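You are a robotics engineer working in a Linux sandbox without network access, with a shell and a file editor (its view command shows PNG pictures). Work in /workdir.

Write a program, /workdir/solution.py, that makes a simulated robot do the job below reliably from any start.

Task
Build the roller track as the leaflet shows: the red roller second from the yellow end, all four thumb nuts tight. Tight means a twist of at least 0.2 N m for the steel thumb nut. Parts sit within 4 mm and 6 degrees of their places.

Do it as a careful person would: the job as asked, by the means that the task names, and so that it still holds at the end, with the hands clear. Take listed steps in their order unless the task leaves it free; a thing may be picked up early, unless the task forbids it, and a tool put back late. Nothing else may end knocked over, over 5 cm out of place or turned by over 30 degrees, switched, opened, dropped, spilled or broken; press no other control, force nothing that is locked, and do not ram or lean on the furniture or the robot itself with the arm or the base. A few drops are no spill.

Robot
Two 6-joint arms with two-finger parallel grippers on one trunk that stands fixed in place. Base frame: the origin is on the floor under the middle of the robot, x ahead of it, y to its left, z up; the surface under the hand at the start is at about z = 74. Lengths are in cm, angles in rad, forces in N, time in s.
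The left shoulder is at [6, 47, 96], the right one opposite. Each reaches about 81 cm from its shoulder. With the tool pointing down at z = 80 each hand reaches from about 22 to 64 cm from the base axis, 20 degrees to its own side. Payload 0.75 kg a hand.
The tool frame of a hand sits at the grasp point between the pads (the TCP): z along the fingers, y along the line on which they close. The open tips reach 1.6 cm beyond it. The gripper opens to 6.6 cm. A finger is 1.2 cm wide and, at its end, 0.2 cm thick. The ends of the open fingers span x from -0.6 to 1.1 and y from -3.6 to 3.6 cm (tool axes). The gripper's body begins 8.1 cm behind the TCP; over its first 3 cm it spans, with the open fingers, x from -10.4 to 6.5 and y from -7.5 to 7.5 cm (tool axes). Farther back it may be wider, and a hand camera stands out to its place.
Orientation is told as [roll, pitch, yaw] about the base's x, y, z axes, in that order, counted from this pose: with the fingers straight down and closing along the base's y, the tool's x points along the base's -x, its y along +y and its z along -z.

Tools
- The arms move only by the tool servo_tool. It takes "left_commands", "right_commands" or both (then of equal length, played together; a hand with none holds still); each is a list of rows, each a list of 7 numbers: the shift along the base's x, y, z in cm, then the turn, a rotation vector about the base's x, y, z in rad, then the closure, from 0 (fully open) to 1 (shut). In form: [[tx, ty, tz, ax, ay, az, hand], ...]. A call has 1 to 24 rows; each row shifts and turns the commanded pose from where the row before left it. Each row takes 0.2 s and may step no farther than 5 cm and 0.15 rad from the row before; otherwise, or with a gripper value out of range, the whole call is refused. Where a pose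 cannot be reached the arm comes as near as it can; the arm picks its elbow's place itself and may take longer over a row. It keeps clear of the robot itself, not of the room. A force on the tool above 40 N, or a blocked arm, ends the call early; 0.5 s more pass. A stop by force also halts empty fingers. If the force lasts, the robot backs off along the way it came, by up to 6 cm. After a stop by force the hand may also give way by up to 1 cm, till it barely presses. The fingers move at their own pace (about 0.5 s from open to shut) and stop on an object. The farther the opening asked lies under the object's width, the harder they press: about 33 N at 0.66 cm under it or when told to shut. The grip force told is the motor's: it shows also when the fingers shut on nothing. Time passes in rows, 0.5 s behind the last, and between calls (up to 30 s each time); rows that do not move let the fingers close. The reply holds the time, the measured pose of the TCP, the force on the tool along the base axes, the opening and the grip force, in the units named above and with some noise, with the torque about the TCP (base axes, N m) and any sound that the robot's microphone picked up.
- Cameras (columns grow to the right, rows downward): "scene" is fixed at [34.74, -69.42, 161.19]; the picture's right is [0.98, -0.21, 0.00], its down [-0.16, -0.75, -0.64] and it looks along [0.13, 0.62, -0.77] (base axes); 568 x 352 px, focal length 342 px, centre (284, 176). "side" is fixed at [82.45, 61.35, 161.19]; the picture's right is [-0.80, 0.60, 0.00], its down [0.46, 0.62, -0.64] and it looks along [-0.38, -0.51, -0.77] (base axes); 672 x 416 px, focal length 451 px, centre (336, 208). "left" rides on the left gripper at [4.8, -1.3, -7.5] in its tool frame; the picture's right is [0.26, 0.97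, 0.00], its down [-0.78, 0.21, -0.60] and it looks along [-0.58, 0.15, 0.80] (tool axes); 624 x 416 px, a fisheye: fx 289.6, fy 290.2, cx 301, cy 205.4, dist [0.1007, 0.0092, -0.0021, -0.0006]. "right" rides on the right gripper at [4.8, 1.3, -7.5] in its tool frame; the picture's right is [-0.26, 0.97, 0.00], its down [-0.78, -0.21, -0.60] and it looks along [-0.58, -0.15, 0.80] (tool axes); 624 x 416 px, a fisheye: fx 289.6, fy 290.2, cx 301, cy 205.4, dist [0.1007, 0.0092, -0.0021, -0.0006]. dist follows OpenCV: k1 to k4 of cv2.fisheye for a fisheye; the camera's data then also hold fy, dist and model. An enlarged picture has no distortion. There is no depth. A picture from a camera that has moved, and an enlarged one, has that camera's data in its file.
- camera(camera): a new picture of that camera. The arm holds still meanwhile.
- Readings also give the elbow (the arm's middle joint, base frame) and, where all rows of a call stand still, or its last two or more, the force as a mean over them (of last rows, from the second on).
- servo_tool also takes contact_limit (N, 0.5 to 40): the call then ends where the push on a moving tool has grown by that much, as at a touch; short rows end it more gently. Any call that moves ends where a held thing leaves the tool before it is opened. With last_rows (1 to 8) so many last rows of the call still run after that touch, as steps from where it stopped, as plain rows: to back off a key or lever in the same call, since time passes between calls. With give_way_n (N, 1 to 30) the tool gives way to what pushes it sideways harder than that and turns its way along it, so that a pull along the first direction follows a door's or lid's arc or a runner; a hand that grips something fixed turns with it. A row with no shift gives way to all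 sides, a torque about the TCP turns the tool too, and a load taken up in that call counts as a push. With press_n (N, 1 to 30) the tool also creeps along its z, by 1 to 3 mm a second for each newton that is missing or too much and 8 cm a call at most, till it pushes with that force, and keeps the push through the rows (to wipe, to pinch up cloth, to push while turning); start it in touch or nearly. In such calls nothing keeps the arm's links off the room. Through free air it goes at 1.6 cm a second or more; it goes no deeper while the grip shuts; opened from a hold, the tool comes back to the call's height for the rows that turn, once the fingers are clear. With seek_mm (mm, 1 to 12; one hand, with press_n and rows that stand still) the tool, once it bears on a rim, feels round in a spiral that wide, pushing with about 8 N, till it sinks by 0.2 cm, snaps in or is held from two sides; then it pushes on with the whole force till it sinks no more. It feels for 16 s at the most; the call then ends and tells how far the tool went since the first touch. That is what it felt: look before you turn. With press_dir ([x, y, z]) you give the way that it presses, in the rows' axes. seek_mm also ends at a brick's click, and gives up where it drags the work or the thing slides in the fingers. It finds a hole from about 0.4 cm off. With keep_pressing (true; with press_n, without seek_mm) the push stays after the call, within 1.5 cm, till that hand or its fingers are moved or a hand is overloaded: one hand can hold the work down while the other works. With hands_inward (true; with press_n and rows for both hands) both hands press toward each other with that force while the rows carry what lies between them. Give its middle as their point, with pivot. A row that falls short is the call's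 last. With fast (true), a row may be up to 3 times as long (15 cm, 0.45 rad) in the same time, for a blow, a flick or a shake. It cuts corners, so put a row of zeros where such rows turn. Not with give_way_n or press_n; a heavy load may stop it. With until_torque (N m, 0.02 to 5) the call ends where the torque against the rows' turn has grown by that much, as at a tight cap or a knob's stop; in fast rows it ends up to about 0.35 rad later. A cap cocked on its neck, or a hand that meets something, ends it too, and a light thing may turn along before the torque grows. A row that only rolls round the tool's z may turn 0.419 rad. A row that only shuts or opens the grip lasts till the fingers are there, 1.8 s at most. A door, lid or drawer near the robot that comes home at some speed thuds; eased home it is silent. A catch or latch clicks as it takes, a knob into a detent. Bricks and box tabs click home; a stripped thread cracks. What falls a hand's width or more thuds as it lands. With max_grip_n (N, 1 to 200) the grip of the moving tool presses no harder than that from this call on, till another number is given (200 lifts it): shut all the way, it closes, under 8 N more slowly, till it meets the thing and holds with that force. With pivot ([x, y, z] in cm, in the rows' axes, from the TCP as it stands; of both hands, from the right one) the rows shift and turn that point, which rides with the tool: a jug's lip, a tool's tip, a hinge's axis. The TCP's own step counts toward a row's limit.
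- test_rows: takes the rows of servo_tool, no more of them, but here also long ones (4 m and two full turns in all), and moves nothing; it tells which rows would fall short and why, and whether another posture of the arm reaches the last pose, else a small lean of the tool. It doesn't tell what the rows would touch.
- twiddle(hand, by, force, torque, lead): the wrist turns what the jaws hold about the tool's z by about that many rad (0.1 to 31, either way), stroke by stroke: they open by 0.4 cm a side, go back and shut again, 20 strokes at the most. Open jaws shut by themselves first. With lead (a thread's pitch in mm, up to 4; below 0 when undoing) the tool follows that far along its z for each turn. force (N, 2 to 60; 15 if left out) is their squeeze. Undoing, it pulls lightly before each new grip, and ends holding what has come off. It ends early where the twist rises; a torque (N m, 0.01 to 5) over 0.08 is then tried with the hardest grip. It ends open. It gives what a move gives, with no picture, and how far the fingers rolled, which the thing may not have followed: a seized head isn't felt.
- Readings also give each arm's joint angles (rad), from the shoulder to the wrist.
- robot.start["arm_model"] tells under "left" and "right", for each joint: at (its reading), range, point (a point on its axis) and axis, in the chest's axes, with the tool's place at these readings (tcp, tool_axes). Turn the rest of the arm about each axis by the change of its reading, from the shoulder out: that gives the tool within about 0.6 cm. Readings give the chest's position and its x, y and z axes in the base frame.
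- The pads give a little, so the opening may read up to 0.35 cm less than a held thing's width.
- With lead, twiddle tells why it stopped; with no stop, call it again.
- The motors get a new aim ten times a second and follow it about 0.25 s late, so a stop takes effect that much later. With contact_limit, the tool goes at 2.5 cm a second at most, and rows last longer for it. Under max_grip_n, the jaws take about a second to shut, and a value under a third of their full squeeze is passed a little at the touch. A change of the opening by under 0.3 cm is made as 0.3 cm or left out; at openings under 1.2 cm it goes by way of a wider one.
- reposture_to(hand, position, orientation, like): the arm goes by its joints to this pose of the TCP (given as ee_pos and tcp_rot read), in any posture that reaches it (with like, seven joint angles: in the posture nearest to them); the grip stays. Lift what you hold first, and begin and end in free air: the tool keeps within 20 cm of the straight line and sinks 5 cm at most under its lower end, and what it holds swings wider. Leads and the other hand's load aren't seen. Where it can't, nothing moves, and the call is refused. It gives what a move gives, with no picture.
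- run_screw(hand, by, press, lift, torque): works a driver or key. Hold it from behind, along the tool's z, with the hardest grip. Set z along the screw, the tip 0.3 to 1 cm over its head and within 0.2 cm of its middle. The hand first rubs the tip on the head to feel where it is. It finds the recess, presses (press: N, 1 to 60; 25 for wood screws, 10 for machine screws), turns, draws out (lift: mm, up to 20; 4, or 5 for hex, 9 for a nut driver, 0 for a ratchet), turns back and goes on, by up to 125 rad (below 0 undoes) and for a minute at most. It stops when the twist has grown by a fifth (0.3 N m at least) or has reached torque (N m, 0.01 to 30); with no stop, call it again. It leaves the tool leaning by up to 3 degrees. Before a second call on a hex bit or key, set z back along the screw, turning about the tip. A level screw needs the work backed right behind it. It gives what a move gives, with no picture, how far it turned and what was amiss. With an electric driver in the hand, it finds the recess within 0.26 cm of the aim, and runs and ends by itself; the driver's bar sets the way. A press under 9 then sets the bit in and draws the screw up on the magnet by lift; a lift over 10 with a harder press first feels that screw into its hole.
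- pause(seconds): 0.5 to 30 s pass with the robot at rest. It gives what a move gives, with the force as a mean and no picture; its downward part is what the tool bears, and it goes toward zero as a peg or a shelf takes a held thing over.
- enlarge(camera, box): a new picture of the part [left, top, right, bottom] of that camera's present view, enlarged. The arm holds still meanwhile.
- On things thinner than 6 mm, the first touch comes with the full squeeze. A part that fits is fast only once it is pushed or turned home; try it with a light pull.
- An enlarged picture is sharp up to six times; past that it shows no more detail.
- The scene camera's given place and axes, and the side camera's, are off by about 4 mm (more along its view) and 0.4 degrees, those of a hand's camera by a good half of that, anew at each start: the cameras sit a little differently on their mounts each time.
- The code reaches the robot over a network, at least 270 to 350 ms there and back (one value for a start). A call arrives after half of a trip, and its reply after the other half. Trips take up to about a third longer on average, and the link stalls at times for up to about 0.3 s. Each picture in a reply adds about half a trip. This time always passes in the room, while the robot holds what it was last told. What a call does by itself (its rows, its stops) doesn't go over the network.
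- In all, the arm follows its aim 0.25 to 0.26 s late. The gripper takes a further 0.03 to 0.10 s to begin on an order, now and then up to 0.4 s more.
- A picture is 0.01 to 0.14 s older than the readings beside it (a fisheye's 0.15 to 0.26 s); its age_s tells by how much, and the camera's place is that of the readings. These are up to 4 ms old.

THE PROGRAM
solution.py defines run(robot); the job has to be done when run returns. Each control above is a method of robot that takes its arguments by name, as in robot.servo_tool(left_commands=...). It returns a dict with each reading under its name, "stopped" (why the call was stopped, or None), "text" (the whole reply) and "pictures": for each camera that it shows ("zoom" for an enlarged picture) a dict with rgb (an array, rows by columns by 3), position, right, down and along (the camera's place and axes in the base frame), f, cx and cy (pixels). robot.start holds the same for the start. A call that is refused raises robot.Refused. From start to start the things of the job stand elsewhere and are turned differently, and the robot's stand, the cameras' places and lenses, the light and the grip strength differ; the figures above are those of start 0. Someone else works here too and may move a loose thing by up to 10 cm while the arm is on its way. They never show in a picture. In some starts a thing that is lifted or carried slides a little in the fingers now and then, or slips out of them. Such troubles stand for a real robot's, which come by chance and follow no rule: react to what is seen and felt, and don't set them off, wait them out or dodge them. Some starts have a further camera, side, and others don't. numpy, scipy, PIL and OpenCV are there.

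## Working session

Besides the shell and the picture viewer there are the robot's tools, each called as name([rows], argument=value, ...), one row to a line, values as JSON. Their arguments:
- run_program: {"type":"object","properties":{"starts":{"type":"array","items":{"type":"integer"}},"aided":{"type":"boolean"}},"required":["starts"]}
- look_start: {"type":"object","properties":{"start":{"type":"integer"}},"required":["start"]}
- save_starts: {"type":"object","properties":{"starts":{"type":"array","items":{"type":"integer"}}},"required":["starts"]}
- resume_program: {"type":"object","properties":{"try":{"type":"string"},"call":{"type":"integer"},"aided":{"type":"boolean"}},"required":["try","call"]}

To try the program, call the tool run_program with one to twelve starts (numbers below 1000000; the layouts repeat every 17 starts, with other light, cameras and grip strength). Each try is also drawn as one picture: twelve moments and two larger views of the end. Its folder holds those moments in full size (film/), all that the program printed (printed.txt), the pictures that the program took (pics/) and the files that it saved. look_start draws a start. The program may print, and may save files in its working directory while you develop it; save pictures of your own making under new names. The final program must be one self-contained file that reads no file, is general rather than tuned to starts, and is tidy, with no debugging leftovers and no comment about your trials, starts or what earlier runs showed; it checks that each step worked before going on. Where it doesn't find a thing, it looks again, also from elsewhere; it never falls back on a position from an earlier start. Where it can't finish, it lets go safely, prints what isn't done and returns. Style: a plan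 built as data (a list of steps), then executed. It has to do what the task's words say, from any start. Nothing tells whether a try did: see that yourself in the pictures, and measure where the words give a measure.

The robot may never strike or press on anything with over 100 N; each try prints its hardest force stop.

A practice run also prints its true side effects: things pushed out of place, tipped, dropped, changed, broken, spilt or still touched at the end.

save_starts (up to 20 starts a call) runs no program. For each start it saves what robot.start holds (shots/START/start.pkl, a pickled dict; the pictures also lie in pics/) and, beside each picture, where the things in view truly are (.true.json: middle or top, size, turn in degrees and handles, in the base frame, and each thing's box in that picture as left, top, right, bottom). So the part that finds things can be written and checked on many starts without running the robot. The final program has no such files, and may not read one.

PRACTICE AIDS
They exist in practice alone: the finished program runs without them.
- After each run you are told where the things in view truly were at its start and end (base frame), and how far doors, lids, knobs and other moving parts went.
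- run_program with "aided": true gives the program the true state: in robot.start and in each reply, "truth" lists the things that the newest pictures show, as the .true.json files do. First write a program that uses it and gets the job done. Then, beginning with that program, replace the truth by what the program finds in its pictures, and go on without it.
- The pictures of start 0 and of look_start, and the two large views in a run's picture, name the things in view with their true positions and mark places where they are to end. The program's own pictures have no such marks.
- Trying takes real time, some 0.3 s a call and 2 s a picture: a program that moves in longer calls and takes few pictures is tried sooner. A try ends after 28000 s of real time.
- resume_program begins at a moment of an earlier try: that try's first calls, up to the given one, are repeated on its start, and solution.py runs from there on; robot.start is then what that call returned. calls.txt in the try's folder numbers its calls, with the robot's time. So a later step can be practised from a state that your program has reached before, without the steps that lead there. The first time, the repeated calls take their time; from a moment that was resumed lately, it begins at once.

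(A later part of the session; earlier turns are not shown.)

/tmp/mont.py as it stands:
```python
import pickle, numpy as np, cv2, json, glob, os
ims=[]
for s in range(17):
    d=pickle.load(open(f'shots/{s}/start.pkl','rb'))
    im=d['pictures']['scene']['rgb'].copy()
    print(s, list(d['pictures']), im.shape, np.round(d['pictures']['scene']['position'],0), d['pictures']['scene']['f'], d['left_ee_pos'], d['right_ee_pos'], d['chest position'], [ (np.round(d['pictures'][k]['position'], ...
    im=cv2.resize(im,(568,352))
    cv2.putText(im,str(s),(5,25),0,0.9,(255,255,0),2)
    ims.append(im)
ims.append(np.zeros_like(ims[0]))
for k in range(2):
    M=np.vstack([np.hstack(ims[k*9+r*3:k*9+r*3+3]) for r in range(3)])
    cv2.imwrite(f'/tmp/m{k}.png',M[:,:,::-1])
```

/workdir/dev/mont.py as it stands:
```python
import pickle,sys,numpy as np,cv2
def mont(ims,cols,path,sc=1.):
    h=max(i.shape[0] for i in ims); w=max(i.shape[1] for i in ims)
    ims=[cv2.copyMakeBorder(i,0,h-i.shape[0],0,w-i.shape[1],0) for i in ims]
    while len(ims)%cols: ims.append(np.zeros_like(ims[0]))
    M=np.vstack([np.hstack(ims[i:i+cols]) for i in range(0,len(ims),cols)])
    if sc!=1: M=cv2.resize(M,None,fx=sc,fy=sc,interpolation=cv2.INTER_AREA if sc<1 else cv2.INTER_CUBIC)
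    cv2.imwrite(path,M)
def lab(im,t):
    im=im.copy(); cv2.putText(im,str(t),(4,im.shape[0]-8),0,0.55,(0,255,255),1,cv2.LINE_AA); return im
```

```bash
cd /workdir/dev; cat src/f_watch*
```

```text
# ---------------------------------------------------------------- looking

EMPTY_HEIGHT = 86.5
FRAME_SEEN = 0.52
# Poses of the left hand (x, y, z, pitch) from which it sees its half of the table; the right hand's are mirrored.
OUTER_VIEWS = ((30, 44, 104, 0.35), (40, 44, 104, 0.1), (52, 44, 102, -0.05))
INNER_VIEWS = ((44, 13, 101, -0.2), (36, 12, 103, 0.05), (30, 12, 104, 0.3))
# Poses from the frame's middle (x, y, z, yaw) that show the errors of the wrist.
FRAME_VIEWS = ((-8, 18, 16, -1.57), (-6, 8, 16, 1.3))


class Watcher:
    """Keeps the calibration and the bench up to date from the pictures of the hand cameras."""

    def __init__(self, robot):
        self.rig = Rig(robot)
        self.calibration = self.rig.calibration
        self.bench = Bench(self.calibration)
        self.calibrated = False
        self.unsure = None      # the part that may or may not be in its seat
        self.doubts = []        # the places where a part needs a close look before it is taken

    def camera(self, picture):
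        return self.calibration.camera(picture.hand, picture.joints)

    def obstacles(self, picture, but):
        """The shapes that may hide something, with their poses in the camera's axes."""
        view, hand_view = inverse(self.camera(picture)), inverse(self.calibration.mount(picture.hand))
        return [(part.kind.shape, view @ self.bench.place_of(part)) for part in self.bench.lying(but)] \
            + [(part.kind.shape, hand_view @ part.held) for part in self.bench.parts if part.held is not None]

    def see_frame(self, picture, least=60):
        """Fits the frame, with the bars on it, and corrects the calibration by it.

        Gives the share of its edges that showed, or None if too little of it is in view.
        """
        def locate():
            return inverse(self.camera(picture)) @ self.calibration.frame()

        shape = frame_shape()
        for part in self.bench.parts:
            if part.mounted and part.kind.round_about is None:
                shape.include(part.kind.shape, part.seat)
        obstacles, guess = self.obstacles(picture, None), locate()
        if len(Outline(picture, shape, guess, obstacles).points) < least:
            return None
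        looseness = self.calibration.looseness(locate) + spread(0.06, 0.004, inverse(guess))
        fit = search_shape(picture, shape, guess, looseness, obstacles)
        if fit.count and fit.quality < 0.7:
            again = search_shape(picture, shape, fit.placed, looseness, obstacles)
            fit = again if again.quality > fit.quality else fit
        if fit.count and fit.quality < FRAME_SEEN:
            nudged = search_shape(picture, shape, guess, looseness + spread(0.25, 0.012, inverse(guess)), obstacles)
            if nudged.quality > max(fit.quality + 0.2, FRAME_SEEN):
                fit = nudged
                self.calibration.loosen_frame(0.25, 0.012)
        report("  frame", picture.hand, "q %.2f n %d" % (fit.quality, fit.count), to_twist(inverse(guess) @ fit.placed) * (10, 10, 10, 1e3, 1e3, 1e3))
        picture.fits.append((shape, fit.placed, obstacles))
        if fit.quality >= FRAME_SEEN and fit.count >= 0.8 * least:
            self.calibration.observe(locate, fit)
        return fit.quality

    def check_frame(self, picture):
        """Tells whether the picture confirms the frame's place; raises Trouble if it speaks against it."""
        quality = self.see_frame(picture)
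        if quality is not None and quality < 0.3:
            raise Trouble("the frame is not where it was")
        return quality is not None and quality >= FRAME_SEEN

    def see_part(self, picture, part, guess, least=0.5, shift=0.5, rise=0.12):
        """Where a part lies that is thought to be near a pose; None if it is not seen there."""
        kind, camera = part.kind, self.camera(picture)
        guess = inverse(camera) @ guess
        looseness = spread((shift, shift, 0.3 if kind.round_about == 0 else rise),
                           (0.008, 0.008, 0.001 if kind is NUT else 0.05))
        obstacles = self.obstacles(picture, part) + [(frame_shape(), inverse(camera) @ self.calibration.frame())]
        fit = search_shape(picture, kind.shape, guess, looseness, obstacles)
        report("  part", kind.name, "q %.2f n %d" % (fit.quality, fit.count), to_twist(inverse(guess) @ fit.placed) * (10, 10, 10, 1e3, 1e3, 1e3))
        picture.fits.append((kind.shape, fit.placed, obstacles))
        return kind.upright(camera @ fit.placed) if fit.quality >= least and fit.count >= 30 else None

    @staticmethod
    def holes_shown(picture, kind, placed):
        """The share of the rims of a part's holes that show where they belong; the pose is in the camera's axes."""
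        holes = Shape()
        holes.edges = kind.shape.edges[kind.shape.holes]
        outline = Outline(picture, holes, placed, ())
        if len(outline.points) < 8:
            return float(kind.round_about == 0)
        offsets, found = outline.match(2)
        return np.mean(found & (np.abs(offsets) < 1.5))

    def stands_upright(self, picture, kind, placed):
        """Tells whether a part that is seen at a pose shows its holes there, and a nut its smooth face."""
        placed = inverse(self.camera(picture)) @ placed
        holes = self.holes_shown(picture, kind, placed)
        report("  holes %.2f" % holes)
        if kind is not NUT:
            return holes > 0.7
        upright, flipped = (search_shape(picture, kind.shape, placed @ pose(axes=rotation(angle * Y)),
                                         spread((0.3, 0.3, 0.1), 0.005), enough=0.9).quality for angle in (0, np.pi))
        return holes > 0.93 and upright > flipped + 0.3

    def is_seated(self, pictures, part, least=0.38):
        """Tells whether one of the clearest pictures shows a part in its seat."""
        kind, seat = part.kind, self.bench.seat_of(part)
        run = THREAD * (kind is NUT and not part.tight)
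        for picture in self.clearest(pictures, kind, seat)[:3]:
            seen = self.see_part(picture, part, shifted(seat, -run / 3 * Z), least, 0.3, 0.2 + run / 6)
            if seen is not None:
                shift, turn = misplacement(kind, seen, shifted(seat, np.clip(seen[2, 3] - seat[2, 3], -run, 0) * Z))
                report("   seated", kind.name, "%.2f %.3f" % (shift, turn))
                if shift < 0.4 and turn < 0.1:
                    return True
        return False

    def look_round(self, part):
        """Pictures of a part's place from several sides."""
        place, heights = part.placed[:3, 3], self.bench.heights(part) + part.kind.size[2]
        hand = "left" if place[1] > 0 else "right"
        arm, pictures = self.rig.arms[hand], []
        self.park(self.rig.arms[OTHER[hand]])
        outward = np.arctan2(*(place - SHOULDER[hand])[1::-1])
        for yaw in outward + np.array([-2.4, -0.8, 0.8, 2.4]):
            tool = upright_tool(place, yaw)
            tool = shifted(tool, 3 * tool[:3, 0])
            pictures.append(self.look_from(arm, shifted(tool, clear_rise(tool, 5.5, heights) * Z), 0))
        return pictures

    def guesses(self, part):
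        """The ways in which a part may lie near its place: each with a pose, and that pose's covariance."""
        kind, heights, reach = part.kind, self.bench.heights(part), part.kind.size[0] / 2
        for lie in (UPRIGHT, *(lie for lie in kind.righting if lie != ON_END)):
            if kind is NUT:
                count = 1 if lie in (UPRIGHT, FLIPPED) else 12
                places = [kind.tipped(*part.placed[:2, 3], turn * np.pi / 6, lie) for turn in range(count)]
                shifts, turns = (0.6, 0.6, 0.12), (0.01, 0.01, 0.2 if count > 1 else 0.03)
            else:
                places = [kind.tipped(*carry(flat(*part.placed[:2, 3], heading(part.placed)), aside * Y)[:2],
                                      heading(part.placed) + swing / reach, lie)
                          for aside in (-1.3, 0, 1.3) for swing in (-2, -1, 0, 1, 2)]
                raised = [self.bench.propped(kind, placed, heights) for placed in places]
                places += [placed for placed in raised if placed[2, 3] > places[0][2, 3] + 0.4]
                shifts, turns = (1.2, 0.6, 0.4), (0.12, 0.4 / reach, 0.5 / reach)
            for placed in places:
                yield lie, placed, spread(shifts, turns, inverse(pose(axes=rotation(lie))))

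    def examine(self, part):
        """Finds out where a part lies, and tells in which way; None if it is not seen near its place."""
        pictures = self.look_round(part)
        kind, views = part.kind, [inverse(self.camera(picture)) for picture in pictures]
        options, scored = [], []
        for (lie, guess, looseness), (picture, view) in itertools.product(self.guesses(part), zip(pictures, views)):
            fit = search_shape(picture, kind.shape, view @ guess, looseness, draws=800, tries=2)
            options.append((fit.quality, lie, inverse(view) @ fit.placed))
        for _, lie, placed in sorted(options, key=lambda option: -option[0])[:60]:
            fits = [fit_shape(picture, kind.shape, view @ placed, spread(0.1, 0.03), (3, 2, 1.5))
                    for picture, view in zip(pictures, views)]
            holes = max(self.holes_shown(picture, kind, fit.placed) for picture, fit in zip(pictures, fits))
            scored.append((np.mean([fit.quality for fit in fits]) - 0.4 * (lie == UPRIGHT) * (1 - holes), lie, placed))
        quality, lie, placed = max(scored, key=lambda option: option[0])
        report("  examine", kind.name, ["%.2f" % max([q for q, b, _ in scored if a == b], default=0) for a in (UPRIGHT, *kind.righting)], placed[:3, 3], 100 * placed[2, :3])
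        twins = [self.bench.place_of(other) for other in self.bench.lying(part) if other.kind is kind]
        if quality < (0.4 if kind is NUT else 0.58) or any(misplacement(kind, placed, twin)[0] < 1.4 for twin in twins):
            return None
        yaw = heading(placed @ inverse(pose(axes=rotation(lie))))
        part.placed = kind.tipped(*placed[:2, 3], yaw, lie) if kind is NUT else kind.upright(placed)
        self.doubts.append(placed[:2, 3])
        return lie

    def in_doubt(self, part):
        return any(np.linalg.norm(place - part.placed[:2, 3]) < 2 for place in self.doubts)

    def see_held(self, picture, part):
        """Fits the part in the hand, where it may have slid or swung between the pads, and notes how it sits there."""
        kind, mount, best = part.kind, self.calibration.mount(picture.hand), None
        shape, picture = (nut_face(), picture.unmasked()) if kind is NUT else (kind.shape, picture)
        tries = [(0.0, (0.3, 0.1, 0.25), 0.06), (0.0, (1.0, 0.1, 0.5), 0.25)]
        tries += [(swing, (0.2, 0.1, 0.2), 0.15) for swing in (0.3, -0.3, 0.6, -0.6) if kind is NUT]
        for swing, shifts, turn in tries:
            if best is None or best.quality < 0.65:
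                held = pose(PAD, rotation(swing * Y)) @ shifted(part.held, -PAD)
                looseness = spread(shifts, (0.01, turn, 0.02), inverse(held) @ pose(PAD))
                fit = search_shape(picture, shape, inverse(mount) @ held, looseness)
                best = fit if best is None or fit.quality > best.quality + 0.12 else best
        report("  held", kind.name, "q %.2f n %d" % (best.quality, best.count), to_twist(pose(-PAD) @ mount @ best.placed @ inverse(part.held) @ pose(PAD)) * (10, 10, 10, 1e3, 1e3, 1e3), (mount @ best.placed)[:3, 3], "holes %.2f" % self.holes_shown(picture, kind, best.placed))
        picture.fits.append((shape, best.placed, ()))
        if best.quality < 0.45 or best.count < 15:
            raise Trouble(f"the {kind.name} is not seen in the hand")
        part.held = mount @ best.placed

    def park(self, arm):
        rest = upright_tool((30, 44 * SIDE[arm.hand], 102))
        if (arm.tool[1, 3] * SIDE[arm.hand] < 41) or arm.tool[2, 3] < 98 or arm.tool[0, 3] > 35:
            arm.follow(arm.route(rest, EMPTY_HEIGHT, 4.8))

    def look_from(self, arm, tool, height=90):
        arm.order_opening(FULL_OPENING)
        arm.follow(arm.route(leaned(arm.hand, tool), max(height, EMPTY_HEIGHT), 4.8))
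        return arm.look()

    def find_frame(self, pictures):
        """Follows the frame in these pictures, or else searches each of them for it."""
        def shown(picture):
            placed = inverse(self.camera(picture)) @ self.calibration.frame()
            return len(Outline(picture, frame_shape(), placed, ()).points)

        def seen(picture):
            return (self.see_frame(picture, 200) or 0) >= FRAME_SEEN

        first = None
        if self.calibrated:
            self.calibration.loosen_frame(0.2, 0.01)
            first = next(filter(seen, sorted(pictures, key=shown, reverse=True)[:2]), None)
        if first is None:
            guesses = [(*View(picture, self.camera(picture)).frame_guess(), picture) for picture in pictures]
            for _, placed, picture in sorted(guesses, key=lambda guess: -guess[0])[:4]:
                report("  guess", picture.hand, "%.2f" % _, placed[:2, 3], round(np.degrees(heading(placed))))
                self.calibration.put_frame(placed, 1.5, 0.04)
                if seen(picture):
                    first = picture
                    break
            else:
                raise Trouble("the frame is not found")
        for picture in sorted(pictures, key=shown, reverse=True):
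            if picture is not first:
                self.see_frame(picture, 200)

    def find_parts(self, overview, kind, free, pictures):
        """Gives each loose part of a kind a place where one is seen; the leftmost goes to the leftmost seat.

        Returns the places, with their scores, that have the part's colour but do not show its shape.
        """
        def accept(guess, least):
            for picture in self.clearest(pictures, kind, guess)[:2 if least <= 0.5 else 1]:
                placed = self.see_part(picture, parts[0], guess, least)
                if placed is not None:
                    places.append(placed)
                    paint(free, footprint(placed, length + 1, width + 1.6), 0)
                    return True
            return False

        parts = sorted(self.bench.loose(kind), key=lambda part: self.bench.seat_of(part)[1, 3])
        if not parts:
            return []
        (length, width, _), places, leads = kind.size, [], []
        earlier = [part.placed for part in parts if part.placed is not None]
        for part in parts:
            part.placed = None
        for score, guess in best_places(kind, *overview.candidates(kind), free, len(parts) + 8):
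            report("  candidate", kind.name, "%.2f" % score, guess[:2, 3])
            if not accept(guess, max(0.5, 1.27 - score)):
                leads.append((score, guess))
            if len(places) == len(parts):
                break
        for guess in earlier:
            if len(places) < len(parts) and cell_values(free, guess[:3, 3]) and guess[2, 2] > 0.9:
                report("  earlier", kind.name, guess[:2, 3])
                accept(guess, 0.65)
        for part, placed in zip(parts, sorted(places, key=lambda placed: placed[1, 3])):
            part.placed = placed
        return leads

    def leads_on_frame(self, kind, pictures):
        """The places, with their scores, where the colour of a part shows that lies on the frame or leans on it."""
        frame, near = self.calibration.frame(), np.zeros(GRID, np.uint8)
        paint(near, footprint(frame, 2 * FRAME_LENGTH + kind.size[0], 2 * FRAME_OUTER + kind.size[0]), 1)
        for y in (-STUD_Y, STUD_Y) if kind is PLAIN_ROLLER else ():
            paint(near, footprint(frame @ pose(y * Y), 2 * FRAME_LENGTH, 4), 0)
        for part in self.bench.lying():
            if part.kind is kind:
                paint(near, footprint(self.bench.place_of(part), kind.size[0], kind.size[1] + 1), 0)
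        overview = Overview([View(picture, self.camera(picture)) for picture in pictures])
        return [lead for rise in (2.0, 4.5)
                for lead in best_places(kind, *overview.candidates(kind, rise), near, 2, rise)]

    def follow_leads(self, part, leads):
        """Takes a close look at the likeliest places for a missing part, which may have fallen and lie in any way."""
        tried = [self.bench.place_of(other)[:2, 3] for other in self.bench.lying() if other.kind is part.kind]
        count = len(tried) + 3
        for score, guess in sorted(leads, key=lambda lead: -lead[0]):
            span = min(np.linalg.norm((guess[:3, 3] - shoulder)[:2]) for shoulder in SHOULDER.values())
            if score > 0.5 and span < 64 and all(np.linalg.norm(guess[:2, 3] - place) > 1.5 for place in tried):
                report("  lead", part.kind.name, "%.2f" % score, guess[:3, 3], round(np.degrees(heading(guess))))
                part.placed = guess
                if self.examine(part) is not None:
                    return
                part.placed = None
                tried.append(guess[:2, 3])
                if len(tried) == count:
                    return

    def clearest(self, pictures, kind, placed):
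        """The pictures, sorted by how whole and how near they would show a part at a pose."""
        def clearness(picture):
            in_camera = inverse(self.camera(picture)) @ placed
            rim = carry(in_camera, np.c_[footprint(np.eye(4), *kind.size[:2]), np.zeros(4)])
            shown = picture.shows(picture.project(np.linspace(rim[:2], rim[2:], 9)), 8)
            return shown.mean() ** 2 / np.linalg.norm(in_camera[:3, 3])

        return sorted(pictures, key=clearness, reverse=True)

    def take_stock(self, pictures):
        bench, frame, screen = self.bench, self.calibration.frame(), Shape()
        if self.unsure and not self.unsure.mounted:
            self.unsure.mounted = self.is_seated(pictures, self.unsure, 0.5)
        top = STUD_TOP if any(part.mounted for part in bench.parts) else WALL_TOP + 0.2
        x, y = FRAME_LENGTH + 0.2, FRAME_OUTER + 0.2
        screen.boxes.append(((-x, -y, 0), (x, y, top)))
        overview = Overview([View(picture, self.camera(picture), screen, frame) for picture in pictures])
        bare, bench.table = overview.bare()
        free = np.uint8(distances(bench.table == 0) > 1)
        paint(free, footprint(frame, 2 * FRAME_LENGTH + 1.5, 2 * FRAME_OUTER + 1.5), 0)
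        leads = {kind: self.find_parts(overview, kind, free, pictures)
                 for kind in (RAIL, END_STOP, RED_ROLLER, PLAIN_ROLLER, ENTRY_BLOCK, NUT)}
        dark = overview.share("dark", TABLE + 0.7) > 0.5
        bench.map_ground(bare, dark)
        for part in bench.missing():
            on_frame = [] if part.kind is NUT else self.leads_on_frame(part.kind, pictures)
            self.follow_leads(part, leads[part.kind] + on_frame)
            bench.map_ground(bare, dark)

    def survey(self):
        """Looks over the whole table with both hands, and again from other places while anything is missing."""
        pictures = []
        for arm in self.rig.arms.values():
            arm.fix_command()
        for shift in (0, 5):
            for hand, arm in self.rig.arms.items():
                self.park(self.rig.arms[OTHER[hand]])
                pictures += [self.look_from(arm, upright_tool((x + shift / 2, (y + shift) * SIDE[hand], z - shift),
                                                              (shift / 10 - 0.26) * SIDE[hand], pitch))
                             for x, y, z, pitch in (OUTER_VIEWS + INNER_VIEWS)[::int(SIDE[hand])]]
            self.find_frame(pictures[-12:])
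            if not self.calibrated:
                for picture in self.frame_views(FRAME_VIEWS):
                    self.see_frame(picture)
                self.calibrated = True
            self.take_stock(pictures)
            if not self.bench.missing():
                return
        raise Trouble("not found: " + ", ".join(part.kind.name for part in self.bench.missing()))

    def frame_views(self, views):
        for hand, arm in reversed(self.rig.arms.items()):
            self.park(self.rig.arms[OTHER[hand]])
            for x, y, z, yaw in views:
                place = self.calibration.frame()[:3, 3] + (x, y * SIDE[hand], z)
                yield self.look_from(arm, upright_tool(place, yaw * SIDE[hand]))
```

```bash
cd /workdir/dev; cat src/g_hands* src/h_plan*
```

```text
# ---------------------------------------------------------------- handling

STROKE = 2.7
TIGHT = 0.2
WRIST_FRICTION = 0.05
# Poses from the frame's middle (x, y, z, yaw) that show it well once it stands near.
NEAR_VIEWS = ((0, 10, 18, 0), (0, 18, 14, -1.57))


class Builder(Watcher):
    """The actions that the plan is made of. Each checks its own outcome and raises Trouble if it failed."""

    def hover(self, hand, tool, least):
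        """Brings the open hand over a pose, clear of all things, and takes a picture from there."""
        arm, rise = self.rig.arms[hand], clear_rise(tool, least, self.bench.heights())
        self.park(self.rig.arms[OTHER[hand]])
        arm.order_opening(FULL_OPENING)
        arm.follow(arm.route(within_reach(hand, shifted(tool, rise * Z)), EMPTY_HEIGHT))
        return arm.look()

    def grip(self, arm, part, take):
        """Lowers the hand round a part and shuts it."""
        kind, held = part.kind, inverse(take) @ part.placed
        width = np.ptp(carry(held, kind.hull())[:, 1]) if kind.round_about is None else kind.size[1]
        arm.open_to(min(width + 1.3, FULL_OPENING))
        for rise, tolerance in ((kind.size[2] / 2 - kind.tips + 1.5, 0.25), (0, 0.16)):
            arm.move(shifted(take, rise * Z))
            arm.settle(shifted(take, rise * Z), tolerance, tries=2)
        arm.open_to(0)
        report("   opening", "%.2f" % arm.opening, self.rig.reply[arm.hand + "_gripper_force"], 10 * (arm.tool - take)[:3, 3])
        if abs(arm.opening - kind.gripped - width + kind.size[1]) > 0.14:
            raise Trouble(f"the grip on the {kind.name} failed")
        part.held, part.holder, part.taken, part.opening = inverse(arm.tool) @ part.placed, arm, arm.tool, arm.opening
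        part.held[1, 3] = 0

    def take(self, part, target, mounting=False):
        """Grips a part so that it can be left at the target; gives the arm and the tool's pose there."""
        kind, hold = part.kind, self.bench.best_hold(part, part.placed, target, mounting)
        if hold is None:
            raise Trouble(f"no hand can carry the {kind.name} there")
        report("TAKE", kind.name, hold.hand, "%.2f" % hold.cost, part.placed[:3, 3], "to", target[:3, 3], "mounting" * mounting)
        picture, examined = self.hover(hold.hand, hold.take, 4.5), self.in_doubt(part)
        seen = self.see_part(picture, part, part.placed, 0.42, 0.6, 0.2)
        if seen is not None and (examined or self.stands_upright(picture, kind, seen)):
            arm, take = self.rig.arms[hold.hand], seen @ inverse(part.placed) @ hold.take
            part.placed = seen
            self.grip(arm, part, take)
            picture = self.look_at_held(arm, part)
            holes = self.holes_shown(picture, kind, inverse(self.calibration.mount(arm.hand)) @ part.held)
            if examined or kind is NUT or kind is RAIL and not mounting or holes > 0.2:
                return arm, hold.leave
            self.let_go(arm, part, 1.0)
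        self.doubts.append(part.placed[:2, 3])
        raise Trouble(f"the {kind.name} does not lie as it did")

    def put_right(self, part):
        """Looks at a part from all sides, and turns it upright if it has tipped over."""
        for _ in range(6):
            lie = ON_END if part.kind is END_STOP and part.placed[2, 0] > 0.9 else self.examine(part)
            if lie == UPRIGHT:
                return
            hold = lie and self.bench.turning_hold(part, lie)
            if hold is None:
                break
            self.turn_over(part, hold)
        raise Trouble(f"the {part.kind.name} cannot be set upright")

    def put_all_right(self):
        for part in self.bench.parts:
            if not part.mounted and self.in_doubt(part):
                self.put_right(part)

    def turn_over(self, part, hold):
        arm = self.rig.arms[hold.hand]
        report("TURN", part.kind.name, hold.hand, "%.2f" % hold.cost, hold.take[:3, 3], hold.take[:3, 2], hold.leave[:3, 3], hold.leave[:3, 2])
        self.hover(hold.hand, hold.take, 6.0)
        self.grip(arm, part, hold.take)
        self.carry_to(arm, part, shifted(hold.leave, CLEARANCE * Z))
        self.touch_down(arm, part, hold.leave)
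        part.placed, part.held = arm.tool @ part.held, None
        arm.open_to(arm.opening + 0.9)
        arm.move(shifted(arm.tool, -3 * arm.tool[:3, 2]), 0.7)
        self.withdraw(arm, arm.opening)

    def withdraw(self, arm, opening):
        arm.open_to(opening)
        arm.move(within_reach(arm.hand, shifted(arm.tool, 4.5 * Z)))

    def let_go(self, arm, part, gap):
        part.placed, part.held = part.kind.upright(arm.tool @ part.held), None
        self.withdraw(arm, part.kind.size[1] + gap)

    def look_at_held(self, arm, part):
        if abs(arm.opening - part.opening) > 0.5:
            raise Trouble(f"the {part.kind.name} has slipped out of the hand")
        picture = arm.look()
        self.see_held(picture, part)
        return picture

    def carry_to(self, arm, part, goal):
        tools = self.bench.low_way(arm, part, goal)
        report("   carry", len(tools), np.array([tool[2, 3] for tool in tools]))
        first, last = within_reach(arm.hand, tools[0]), within_reach(arm.hand, tools[-1])
        arm.follow(arm.line(arm.tool, first, 1.5) + arm.through(tools[1:]) + arm.line(last, goal, 1.5))

    def bring_over(self, arm, part, leave, rise):
        """Carries the held part to above its target, and measures there how it sits in the hand."""
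        self.carry_to(arm, part, within_reach(arm.hand, shifted(leave, rise * Z)))
        return self.look_at_held(arm, part)

    @staticmethod
    def aim(part, target, leave):
        """The tool's pose, near the planned one, that puts the held part on its target."""
        kind, now = part.kind, leave @ part.held
        if kind.round_about is None:
            wanted = max((target @ spin for spin, _ in kind.spins()), key=lambda placed: dot(placed[:3, 0], now[:3, 0]))
        else:
            mine, its = now[:3, kind.round_about], target[:3, kind.round_about]
            wanted = pose(target[:3, 3], rotation(np.cross(mine, its) * np.sign(dot(mine, its))) @ now[:3, :3])
        if np.linalg.norm(rotation_vector(wanted[:3, :3] @ now[:3, :3].T)) > 0.3:
            raise Trouble(f"the {kind.name} has swung too far in the hand")
        return wanted @ inverse(part.held)

    def touch_down(self, arm, part, goal):
        arm.move(shifted(goal, 0.6 * Z))
        for depth in (0.1, 0.3):
            arm.move(shifted(goal, -depth * Z), 0.7, touching=True)
            report("   lay", 10 * (arm.tool - goal)[:3, 3], arm.lead * 1000)
        if arm.tool[2, 3] > goal[2, 3] + 0.8:
            raise Trouble(f"something is in the way of the {part.kind.name}")
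        arm.relax()

    def lay_down(self, arm, part, target, leave):
        self.bring_over(arm, part, leave, CLEARANCE + 0.3)
        self.touch_down(arm, part, self.aim(part, target, leave))
        self.let_go(arm, part, 1.0)

    def transfer(self, part, target):
        """Takes a part from the table and lays it down elsewhere on it."""
        arm, leave = self.take(part, target)
        self.lay_down(arm, part, target, leave)
        arm.open_to(FULL_OPENING)
        laid = flat(*part.placed[:2, 3], heading(part.placed), target[2, 3])
        part.placed = self.see_part(arm.look(), part, laid, 0.42)
        if part.placed is None:
            raise Trouble(f"the {part.kind.name} does not lie where it was laid")

    def make_ready(self, part):
        """Lays a part where it is out of the frame's way, and where the hand that will mount it can take it."""
        for _ in range(4):
            now = self.bench.ready_cost(part, part.placed)
            cost, spot = self.bench.next_spot(part) if now > 1.5 else (np.inf, None)
            if cost >= now:
                break
            self.transfer(part, spot)
        if self.bench.ready_cost(part, part.placed) == np.inf:
            raise Trouble(f"the {part.kind.name} cannot be brought within reach")

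    def lay_ready(self, kind):
        for part in sorted(self.bench.loose(kind), key=lambda part: part.placed[0, 3]):
            self.make_ready(part)

    def wiggle(self, arm, goal, radius, turn):
        """Circles round a pose that lies below the touch, and turns to and fro."""
        path = []
        for share in np.linspace(0, 1, 17):
            angle, size = 2.5 * 2 * np.pi * share, min(1, 0.45 + share, 10 * (1 - share))
            offset = size * radius * np.array([np.cos(angle), np.sin(angle), 0])
            swung = pose(goal[:3, 3] + offset, rotation(size * turn * np.sin(angle / 1.25) * Z) @ goal[:3, :3])
            path.append(self.calibration.joints(arm.hand, swung))
        arm.follow(path, touching=True)

    def line_up(self, arm, part, leave):
        """Holds the part just above its seat."""
        kind, seat = part.kind, self.bench.seat_of(part)
        for _ in range(3):
            goal = self.aim(part, seat, leave)
            above = shifted(goal, (kind.entry + 0.4) * Z)
            arm.move(above)
            arm.settle(above, 0.11, kind.size[0] / 3, 5)
            self.look_at_held(arm, part)
            if np.linalg.norm((self.aim(part, seat, leave) - goal)[:3, 3]) < 0.15:
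                break

    def height_over_seat(self, arm, part):
        """How far the higher end of the held part is seen to be above its seat."""
        self.look_at_held(arm, part)
        placed = arm.tool @ part.held
        return placed[2, 3] + part.kind.span * abs(placed[2, 0]) - self.bench.seat_of(part)[2, 3]

    def press_in(self, arm, part, leave):
        """Lowers the held part onto its pins or into its slots; tells whether it has gone home."""
        kind, seat = part.kind, self.bench.seat_of(part)
        for depth, enough in ((kind.entry - 0.7, kind.entry - 0.26), (-0.15, 0.35))[kind is NUT:]:
            offset = depth * Z
            arm.move(shifted(self.aim(part, seat, leave), offset), 1.0, touching=True)
            for radius in (0.2, 0.28, 0.35, 0.42, None):
                height = self.height_over_seat(arm, part)
                report("   insert", kind.name, "%.1f" % depth, radius, round(height - max(depth, 0), 2), 10 * (arm.tool @ part.held - seat)[:2, 3], arm.lead * 1000)
                if height < enough:
                    break
                if radius is None:
                    return False
                # A soft arm that presses down also slides outward, so the circle is shifted against that.
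                goal = self.aim(part, seat, leave)
                offset = offset + np.clip((goal - arm.tool)[:3, 3], -0.25, 0.25) * (1, 1, 0)
                self.wiggle(arm, shifted(goal, offset), radius, radius / 10)
                self.calibration.loosen_frame(0.04, 0.002)
        arm.relax()
        return True

    def set_in(self, arm, part, leave):
        kind = part.kind
        rise = 5.3 if kind is NUT else kind.entry + 2.0
        for _ in range(3):
            if not self.check_frame(self.bring_over(arm, part, leave, rise)):
                arm.move(within_reach(arm.hand, shifted(leave, (rise + 3) * Z + 6 * leave[:3, 0])))
                self.check_frame(self.look_at_held(arm, part))
            self.line_up(arm, part, leave)
            self.unsure = part
            if self.press_in(arm, part, leave):
                return self.let_go(arm, part, 0.7)
        raise Trouble(f"the {kind.name} does not go in")

    def check_seated(self, pictures, part):
        if not self.is_seated(pictures, part):
            self.unsure, part.mounted, part.tight = part, False, False
            raise Trouble(f"the {part.kind.name} is not in its place")

    def mount(self, part):
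        self.make_ready(part)
        arm, leave = self.take(part, self.bench.seat_of(part), mounting=True)
        self.set_in(arm, part, leave)
        part.mounted = True
        arm.open_to(FULL_OPENING)
        picture = arm.look()
        self.calibration.loosen_frame(0.03, 0.002)
        self.check_frame(picture)
        self.check_seated([picture], part)

    def straddle(self, arm, part, clearance, behind=0.0):
        """Sets the upright fingers round a nut on its stud, with their tips this far above the rail."""
        axes = rotation(np.cross(arm.tool[:3, 2], -Z)) @ arm.tool[:3, :3]
        place = carry(self.calibration.frame(), np.r_[part.seat[:2, 3], RAIL_TOP + clearance + FINGERTIP])
        goal = pose(place - behind * axes[:, 0], axes)
        report("   straddle", 10 * (arm.tool - goal)[:3, 3])
        if np.linalg.norm((arm.tool - goal)[:3, 3] * (1, 1, 0.7)) > 0.17:
            arm.move(goal)
            arm.settle(goal, 0.13, 1.0)
            arm.relax()

    def wind_back(self, arm, angle):
        """Lifts the hand off the nut and turns it to a wrist angle."""
        self.withdraw(arm, 4.2)
        arm.fix_command()
        arm.roll(angle)

    def run_down(self, arm, part):
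        """Spins a nut down, stroke by stroke, until it meets the rail."""
        self.wind_back(arm, -STROKE)
        for _ in range(10):
            self.straddle(arm, part, 0.6)
            arm.order_opening(0)
            stopped = arm.roll(STROKE, 0.245, until_torque=0.1)
            report("   stroke", stopped, "%.2f %.2f" % (arm.joints[5], arm.opening), self.rig.reply[arm.hand + "_ft_torque"])
            if stopped or abs(arm.opening - NUT.gripped) > 0.3:
                return
            arm.order_opening(4.2)
            arm.roll(-STROKE)

    def snug(self, arm, part):
        """Turns a nut on in short steps; gives the twist that it bore."""
        self.wind_back(arm, -0.5)
        self.straddle(arm, part, 0.35, 0.15)
        arm.order_opening(0)
        twists = [0.0]
        for angle in -0.5 + 0.06 * np.arange(1, 13):
            if arm.roll(angle, rest=3) or abs(arm.opening - NUT.gripped) > 0.14:
                break
            twists.append(self.rig.reply[arm.hand + "_ft_torque"][2] - WRIST_FRICTION)
            if min(twists[-2:]) > 1.3 * TIGHT:
                break
        report("   snug", [round(each, 2) for each in twists], self.rig.reply[arm.hand + "_gripper_force"], arm.opening)
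        return max(map(min, zip(twists, twists[1:])), default=0.0)

    def tighten(self, part):
        seat = self.bench.seat_of(part)
        hold = self.bench.best_hold(part, seat, seat, mounting=True)
        if hold is None:
            raise Trouble("no hand reaches the thumb nut")
        arm, twist = self.rig.arms[hold.hand], 0.0
        self.check_frame(self.hover(hold.hand, hold.take, 4.5))
        for margin in (1.2, 1.15, 1.1, 1.0):
            if twist < TIGHT / 2:
                self.run_down(arm, part)
            twist = max(twist, self.snug(arm, part))
            if twist >= margin * TIGHT:
                break
        self.withdraw(arm, 4.2)
        if twist < TIGHT:
            raise Trouble("the thumb nut does not get tight")
        part.tight = True
        arm.open_to(FULL_OPENING)
        picture = arm.look()
        self.check_frame(picture)
        self.check_seated([picture], part)

    def wall_grip(self, hand):
        """The tool's pose, in the frame's axes, that pinches the near wall on this hand's side."""
        frame, heights, points = self.calibration.frame(), self.bench.heights(), hand_points(3.8)
        end, near = np.sign(frame[1, 0]) * SIDE[hand], -np.sign(frame[0, 1])
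        pinch = pose((STUD_X * end, 8.65 * near, WALL_TOP - 1.4), rotation(np.pi / 2 * (1 + end) * Z))
        options = [pinch @ pose(axes=rotation(tilt * Y) @ ONTO) for tilt in np.arange(0, -0.7, -0.1)]
        return min(options, key=lambda grip: self.bench.tool_cost(hand, frame @ grip, heights, points) + 3 * grip[2, 2])

    def slide_frame(self, grips):
        """Slides the gripped frame along its way."""
        frame = self.calibration.frame()
        for place in self.bench.way[1:]:
            start, count = frame, int(np.linalg.norm((place - frame)[:2, 3]) / 4) + 1
            for share in np.linspace(0, 1, count + 1)[1:]:
                frame = between(start, place, share)
                self.calibration.put_frame(frame, 0.4, 0.02)
                paths = {arm: [arm.joints] + arm.line(arm.tool, frame @ grip, 1.0) for arm, grip in grips.items()}
                self.rig.play({arm: np.add(path, arm.lead) for arm, path in paths.items()}, touching=True)
                if any(np.linalg.norm((arm.tool - frame @ grip)[:3, 3]) > 2 for arm, grip in grips.items()):
                    raise Trouble("the frame does not follow")

    def draw_frame(self):
        """Pinches the frame's near wall with both hands and draws it to the front of the table."""
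        bench, arms = self.bench, self.rig.arms.values()
        self.survey()
        if any(bench.in_lane(part, part.placed) for part in bench.parts if not part.mounted) \
                or np.linalg.norm((self.calibration.frame() - bench.way[0])[:2, 3]) > 1.5:
            raise Trouble("the frame's way is not free")
        grips = {arm: self.wall_grip(arm.hand) for arm in arms}
        for arm in arms:
            arm.order_opening(3.8)
            arm.follow(arm.route(within_reach(arm.hand, shifted(self.calibration.frame() @ grips[arm], 7 * Z)), 90))
            self.check_frame(arm.look())
        frame = self.calibration.frame()
        for rise in (3.9, 3.9, 0, 0):
            self.rig.move({arm: shifted(frame @ grips[arm], rise * Z) for arm in arms}, 2.0)
        try:
            for arm in arms:
                arm.open_to(0)
            if any(abs(arm.opening - 2.25) > 0.3 for arm in arms):
                raise Trouble("the grip on the frame failed")
            self.slide_frame({arm: inverse(frame) @ arm.tool for arm in arms})
        finally:
            self.rig.play({arm: arm.commands([arm.joints]) for arm in arms})
            for arm in arms:
                arm.open_to(4.2)
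            self.rig.move({arm: within_reach(arm.hand, shifted(arm.tool, 9 * Z)) for arm in arms}, 2.5)
        bench.lane[:] = 0
        if sum(self.check_frame(picture) for picture in self.frame_views(NEAR_VIEWS)) < 2 or not bench.frame_is_near():
            raise Trouble("the frame has not come near enough")

    def inspect(self):
        """Looks at the finished track from both sides."""
        pictures = list(self.frame_views(NEAR_VIEWS + ((-6, 6, 16, 0),)))
        for picture in pictures:
            self.check_frame(picture)
        for part in self.bench.parts:
            self.check_seated(pictures, part)

    def free_hands(self):
        """Lays down what is still held where it was taken from, and moves both hands out of the way."""
        for part in self.bench.parts:
            if part.held is not None:
                arm = part.holder
                try:
                    if abs(arm.opening - part.opening) < 0.5:
                        self.carry_to(arm, part, within_reach(arm.hand, shifted(part.taken, (CLEARANCE + 1) * Z)))
                        self.touch_down(arm, part, part.taken)
                finally:
                    part.held = None
        for arm in self.rig.arms.values():
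            if arm.tool[2, 3] < EMPTY_HEIGHT + 3:
                self.withdraw(arm, min(max(arm.opening, 2.4) + 1.0, FULL_OPENING))
            arm.order_opening(FULL_OPENING)
        for arm in self.rig.arms.values():
            self.park(arm)


# ---------------------------------------------------------------- the plan

TRIES_PER_STEP = 7


@dataclass(eq=False)
class Step:
    """One thing to do. A step is passed over while `done` holds."""
    title: str
    action: Callable
    done: Callable = lambda: False


def build_plan(builder):
    bench = builder.bench
    plan = [Step("find the frame and the parts", builder.survey),
            Step("set upright what has tipped over", builder.put_all_right),
            Step("find a way for the frame", bench.plan_drag, bench.frame_is_near)]
    plan += [Step(f"lay each {kind.name} ready", partial(builder.lay_ready, kind), bench.frame_is_near)
             for kind in (RAIL, END_STOP, ENTRY_BLOCK, NUT, RED_ROLLER, PLAIN_ROLLER)]
    plan += [Step("draw the frame nearer", builder.draw_frame, bench.frame_is_near)]
    for kind in LEAFLET:
        for number, part in enumerate((part for part in bench.parts if part.kind is kind), 1):
            name = f"{kind.name} {number}"
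            plan.append(Step(f"mount {name}", partial(builder.mount, part), partial(getattr, part, "mounted")))
            if kind is NUT:
                plan.append(Step(f"tighten {name}", partial(builder.tighten, part), partial(getattr, part, "tight")))
    return plan + [Step("check the track", builder.inspect)]


def work_through(plan):
    """Does the steps that are not done yet; gives the one that failed, or None."""
    for step in plan:
        if not step.done():
            try:
                report("STEP", step.title)
                step.action()
            except Trouble as trouble:
                print(f"{step.title}: {trouble}")
                report("TROUBLE", step.title, trouble)
                return step
    return None


def execute(plan, builder):
    """After a failed step the hands are freed and the plan is taken up from the top, with a fresh look."""
    failures = Counter()
    while True:
        failed = work_through(plan)
        for _ in range(2):
            if work_through([Step("free the hands", builder.free_hands)]) is None:
                break
        failures[failed] += 1
        if failed is None or failures[failed] == TRIES_PER_STEP:
            return failed


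def run(robot):
    builder = Builder(robot)
    plan = build_plan(builder)
    failed = execute(plan, builder)
    if failed is None:
        print("The roller track is built, and its four thumb nuts are tight.")
    else:
        print("Not done: " + "; ".join(step.title for step in plan[plan.index(failed):] if not step.done()))
```

```bash
cd /workdir/dev; cat e5.py; cat fin.py; cat v.py | head -50; ls ../runs | tail -14; ls ../runs/027_start1006 | head -20; head -c 600 ../runs/027_start1006/printed.txt; awk 'length>120 && !/report\(/ {print FILENAME": "FNR}' src/*
```

```text
import glob
def any_sub(old,new):
    hits=[f for f in sorted(glob.glob('/workdir/dev/src/*.py')) if old in open(f).read()]
    assert len(hits)==1,(old,hits)
    t=open(hits[0]).read(); assert t.count(old)==1,(old,t.count(old))
    open(hits[0],'w').write(t.replace(old,new))
"""Builds the final solution.py: src without report(...) and picture.fits."""
import ast, glob, re, sys
text = "".join(open(f).read() for f in sorted(glob.glob("/workdir/dev/src/*.py")))
text = text.replace("picture.hand, picture.joints, picture.fits = self.hand, self.joints, []", "picture.hand, picture.joints = self.hand, self.joints")
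drop = set()
for node in ast.walk(ast.parse(text)):
    if isinstance(node, ast.Expr) and isinstance(node.value, ast.Call):
        name = ast.unparse(node.value.func)
        if name in ("report", "picture.fits.append"):
            drop |= set(range(node.lineno, node.end_lineno + 1))
text = "\n".join(l for i, l in enumerate(text.split("\n"), 1) if i not in drop)
ast.parse(text)
assert "report" not in text and ".fits" not in text and "truth" not in text
open(sys.argv[1] if len(sys.argv) > 1 else "/workdir/solution.py", "w").write(text)
lines = text.split("\n")
print(len(lines), "lines; longest", max(map(len, lines)), "; over 120:", sum(len(l) > 120 for l in lines))
# usage: v.py run_dir call[,call..] [cols] [scale] [crop]
import sys,pickle,cv2,numpy as np
from mont import *
def looks(d):
    L=[]
    with open('/workdir/runs/'+d+'/looks.pkl','rb') as f:
        while 1:
            try: L.append(pickle.load(f))
            except EOFError: break
    return L
if __name__=='__main__':
    ims=[]; sc=float(sys.argv[3]) if len(sys.argv)>3 else 1; crop=eval(sys.argv[4]) if len(sys.argv)>4 else None
    for spec in sys.argv[1].split('+'):
      d,cs=spec.split(':'); L={m['call']:m for m in looks(d)}
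      for c in cs.split(','):
        raw=c.endswith('r'); m=L[int(c.rstrip('r'))]; im=cv2.imdecode(m['shot']['rgb'],1)[:,:,::-1]; im=cv2.resize(im,None,fx=sc,fy=sc,interpolation=cv2.INTER_CUBIC)
        for (px,T),col in zip([] if raw else m['fits'],[(255,0,255),(0,255,0),(255,255,0),(0,0,255)]*20):
            for u in px: cv2.circle(im,tuple(np.round(((u+.5)*sc-.5)*16).astype(int)),9,col,-1,cv2.LINE_AA,4)
        if crop: im=im[int(crop[1]*sc):int(crop[3]*sc),int(crop[0]*sc):int(crop[2]*sc)].copy()
        cv2.putText(im,d[-3:]+':'+c,(4,14),0,.5,(0,255,255),1); ims.append(im)
    n=int(sys.argv[2]) if len(sys.argv)>2 else 2
    h=max(i.shape[0] for i in ims); w=max(i.shape[1] for i in ims)
    ims=[np.pad(i,((0,h-i.shape[0]),(0,w-i.shape[1]),(0,0))) for i in ims]
    while len(ims)%n: ims.append(ims[0]*0)
    cv2.imwrite('/tmp/v.png',np.vstack([np.hstack(ims[i:i+n]) for i in range(0,len(ims),n)]))
024_start1010
024_start1011
027_start1000
027_start1004
027_start1005
027_start1006
027_start430
027_start431
027_start432
027_start433
027_start434
027_start435
027_start436
027_start437
calls.txt
film
film.png
looks.pkl
pics
printed.txt
report.txt
solution.py
state_0037.pkl
state_0063.pkl
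state_0066.pkl
state_0093.pkl
state_0112.pkl
state_0120.pkl
state_0123.pkl
state_0150.pkl
state_0190.pkl
state_0269.pkl
state_0325.pkl
state_0349.pkl
lay each rail ready: the rail is not where it was
lay each entry block ready: a move was stopped: stopped in row 12 (left hand): the held thing left the tool; the commanded pose is now the measured one
mount entry block 1: a move was stopped: stopped in row 12 (right hand): the held thing left the tool; the commanded pose is now the measured one
mount entry block 1: the entry block is not where it was
mount entry block 1: the entry block is not where it was
mount entry block 1: the entry block is not where it was
mount entry block 1: the entry block is not where it was
mount entry block 1: thesrc/e_bench.py: 196
```

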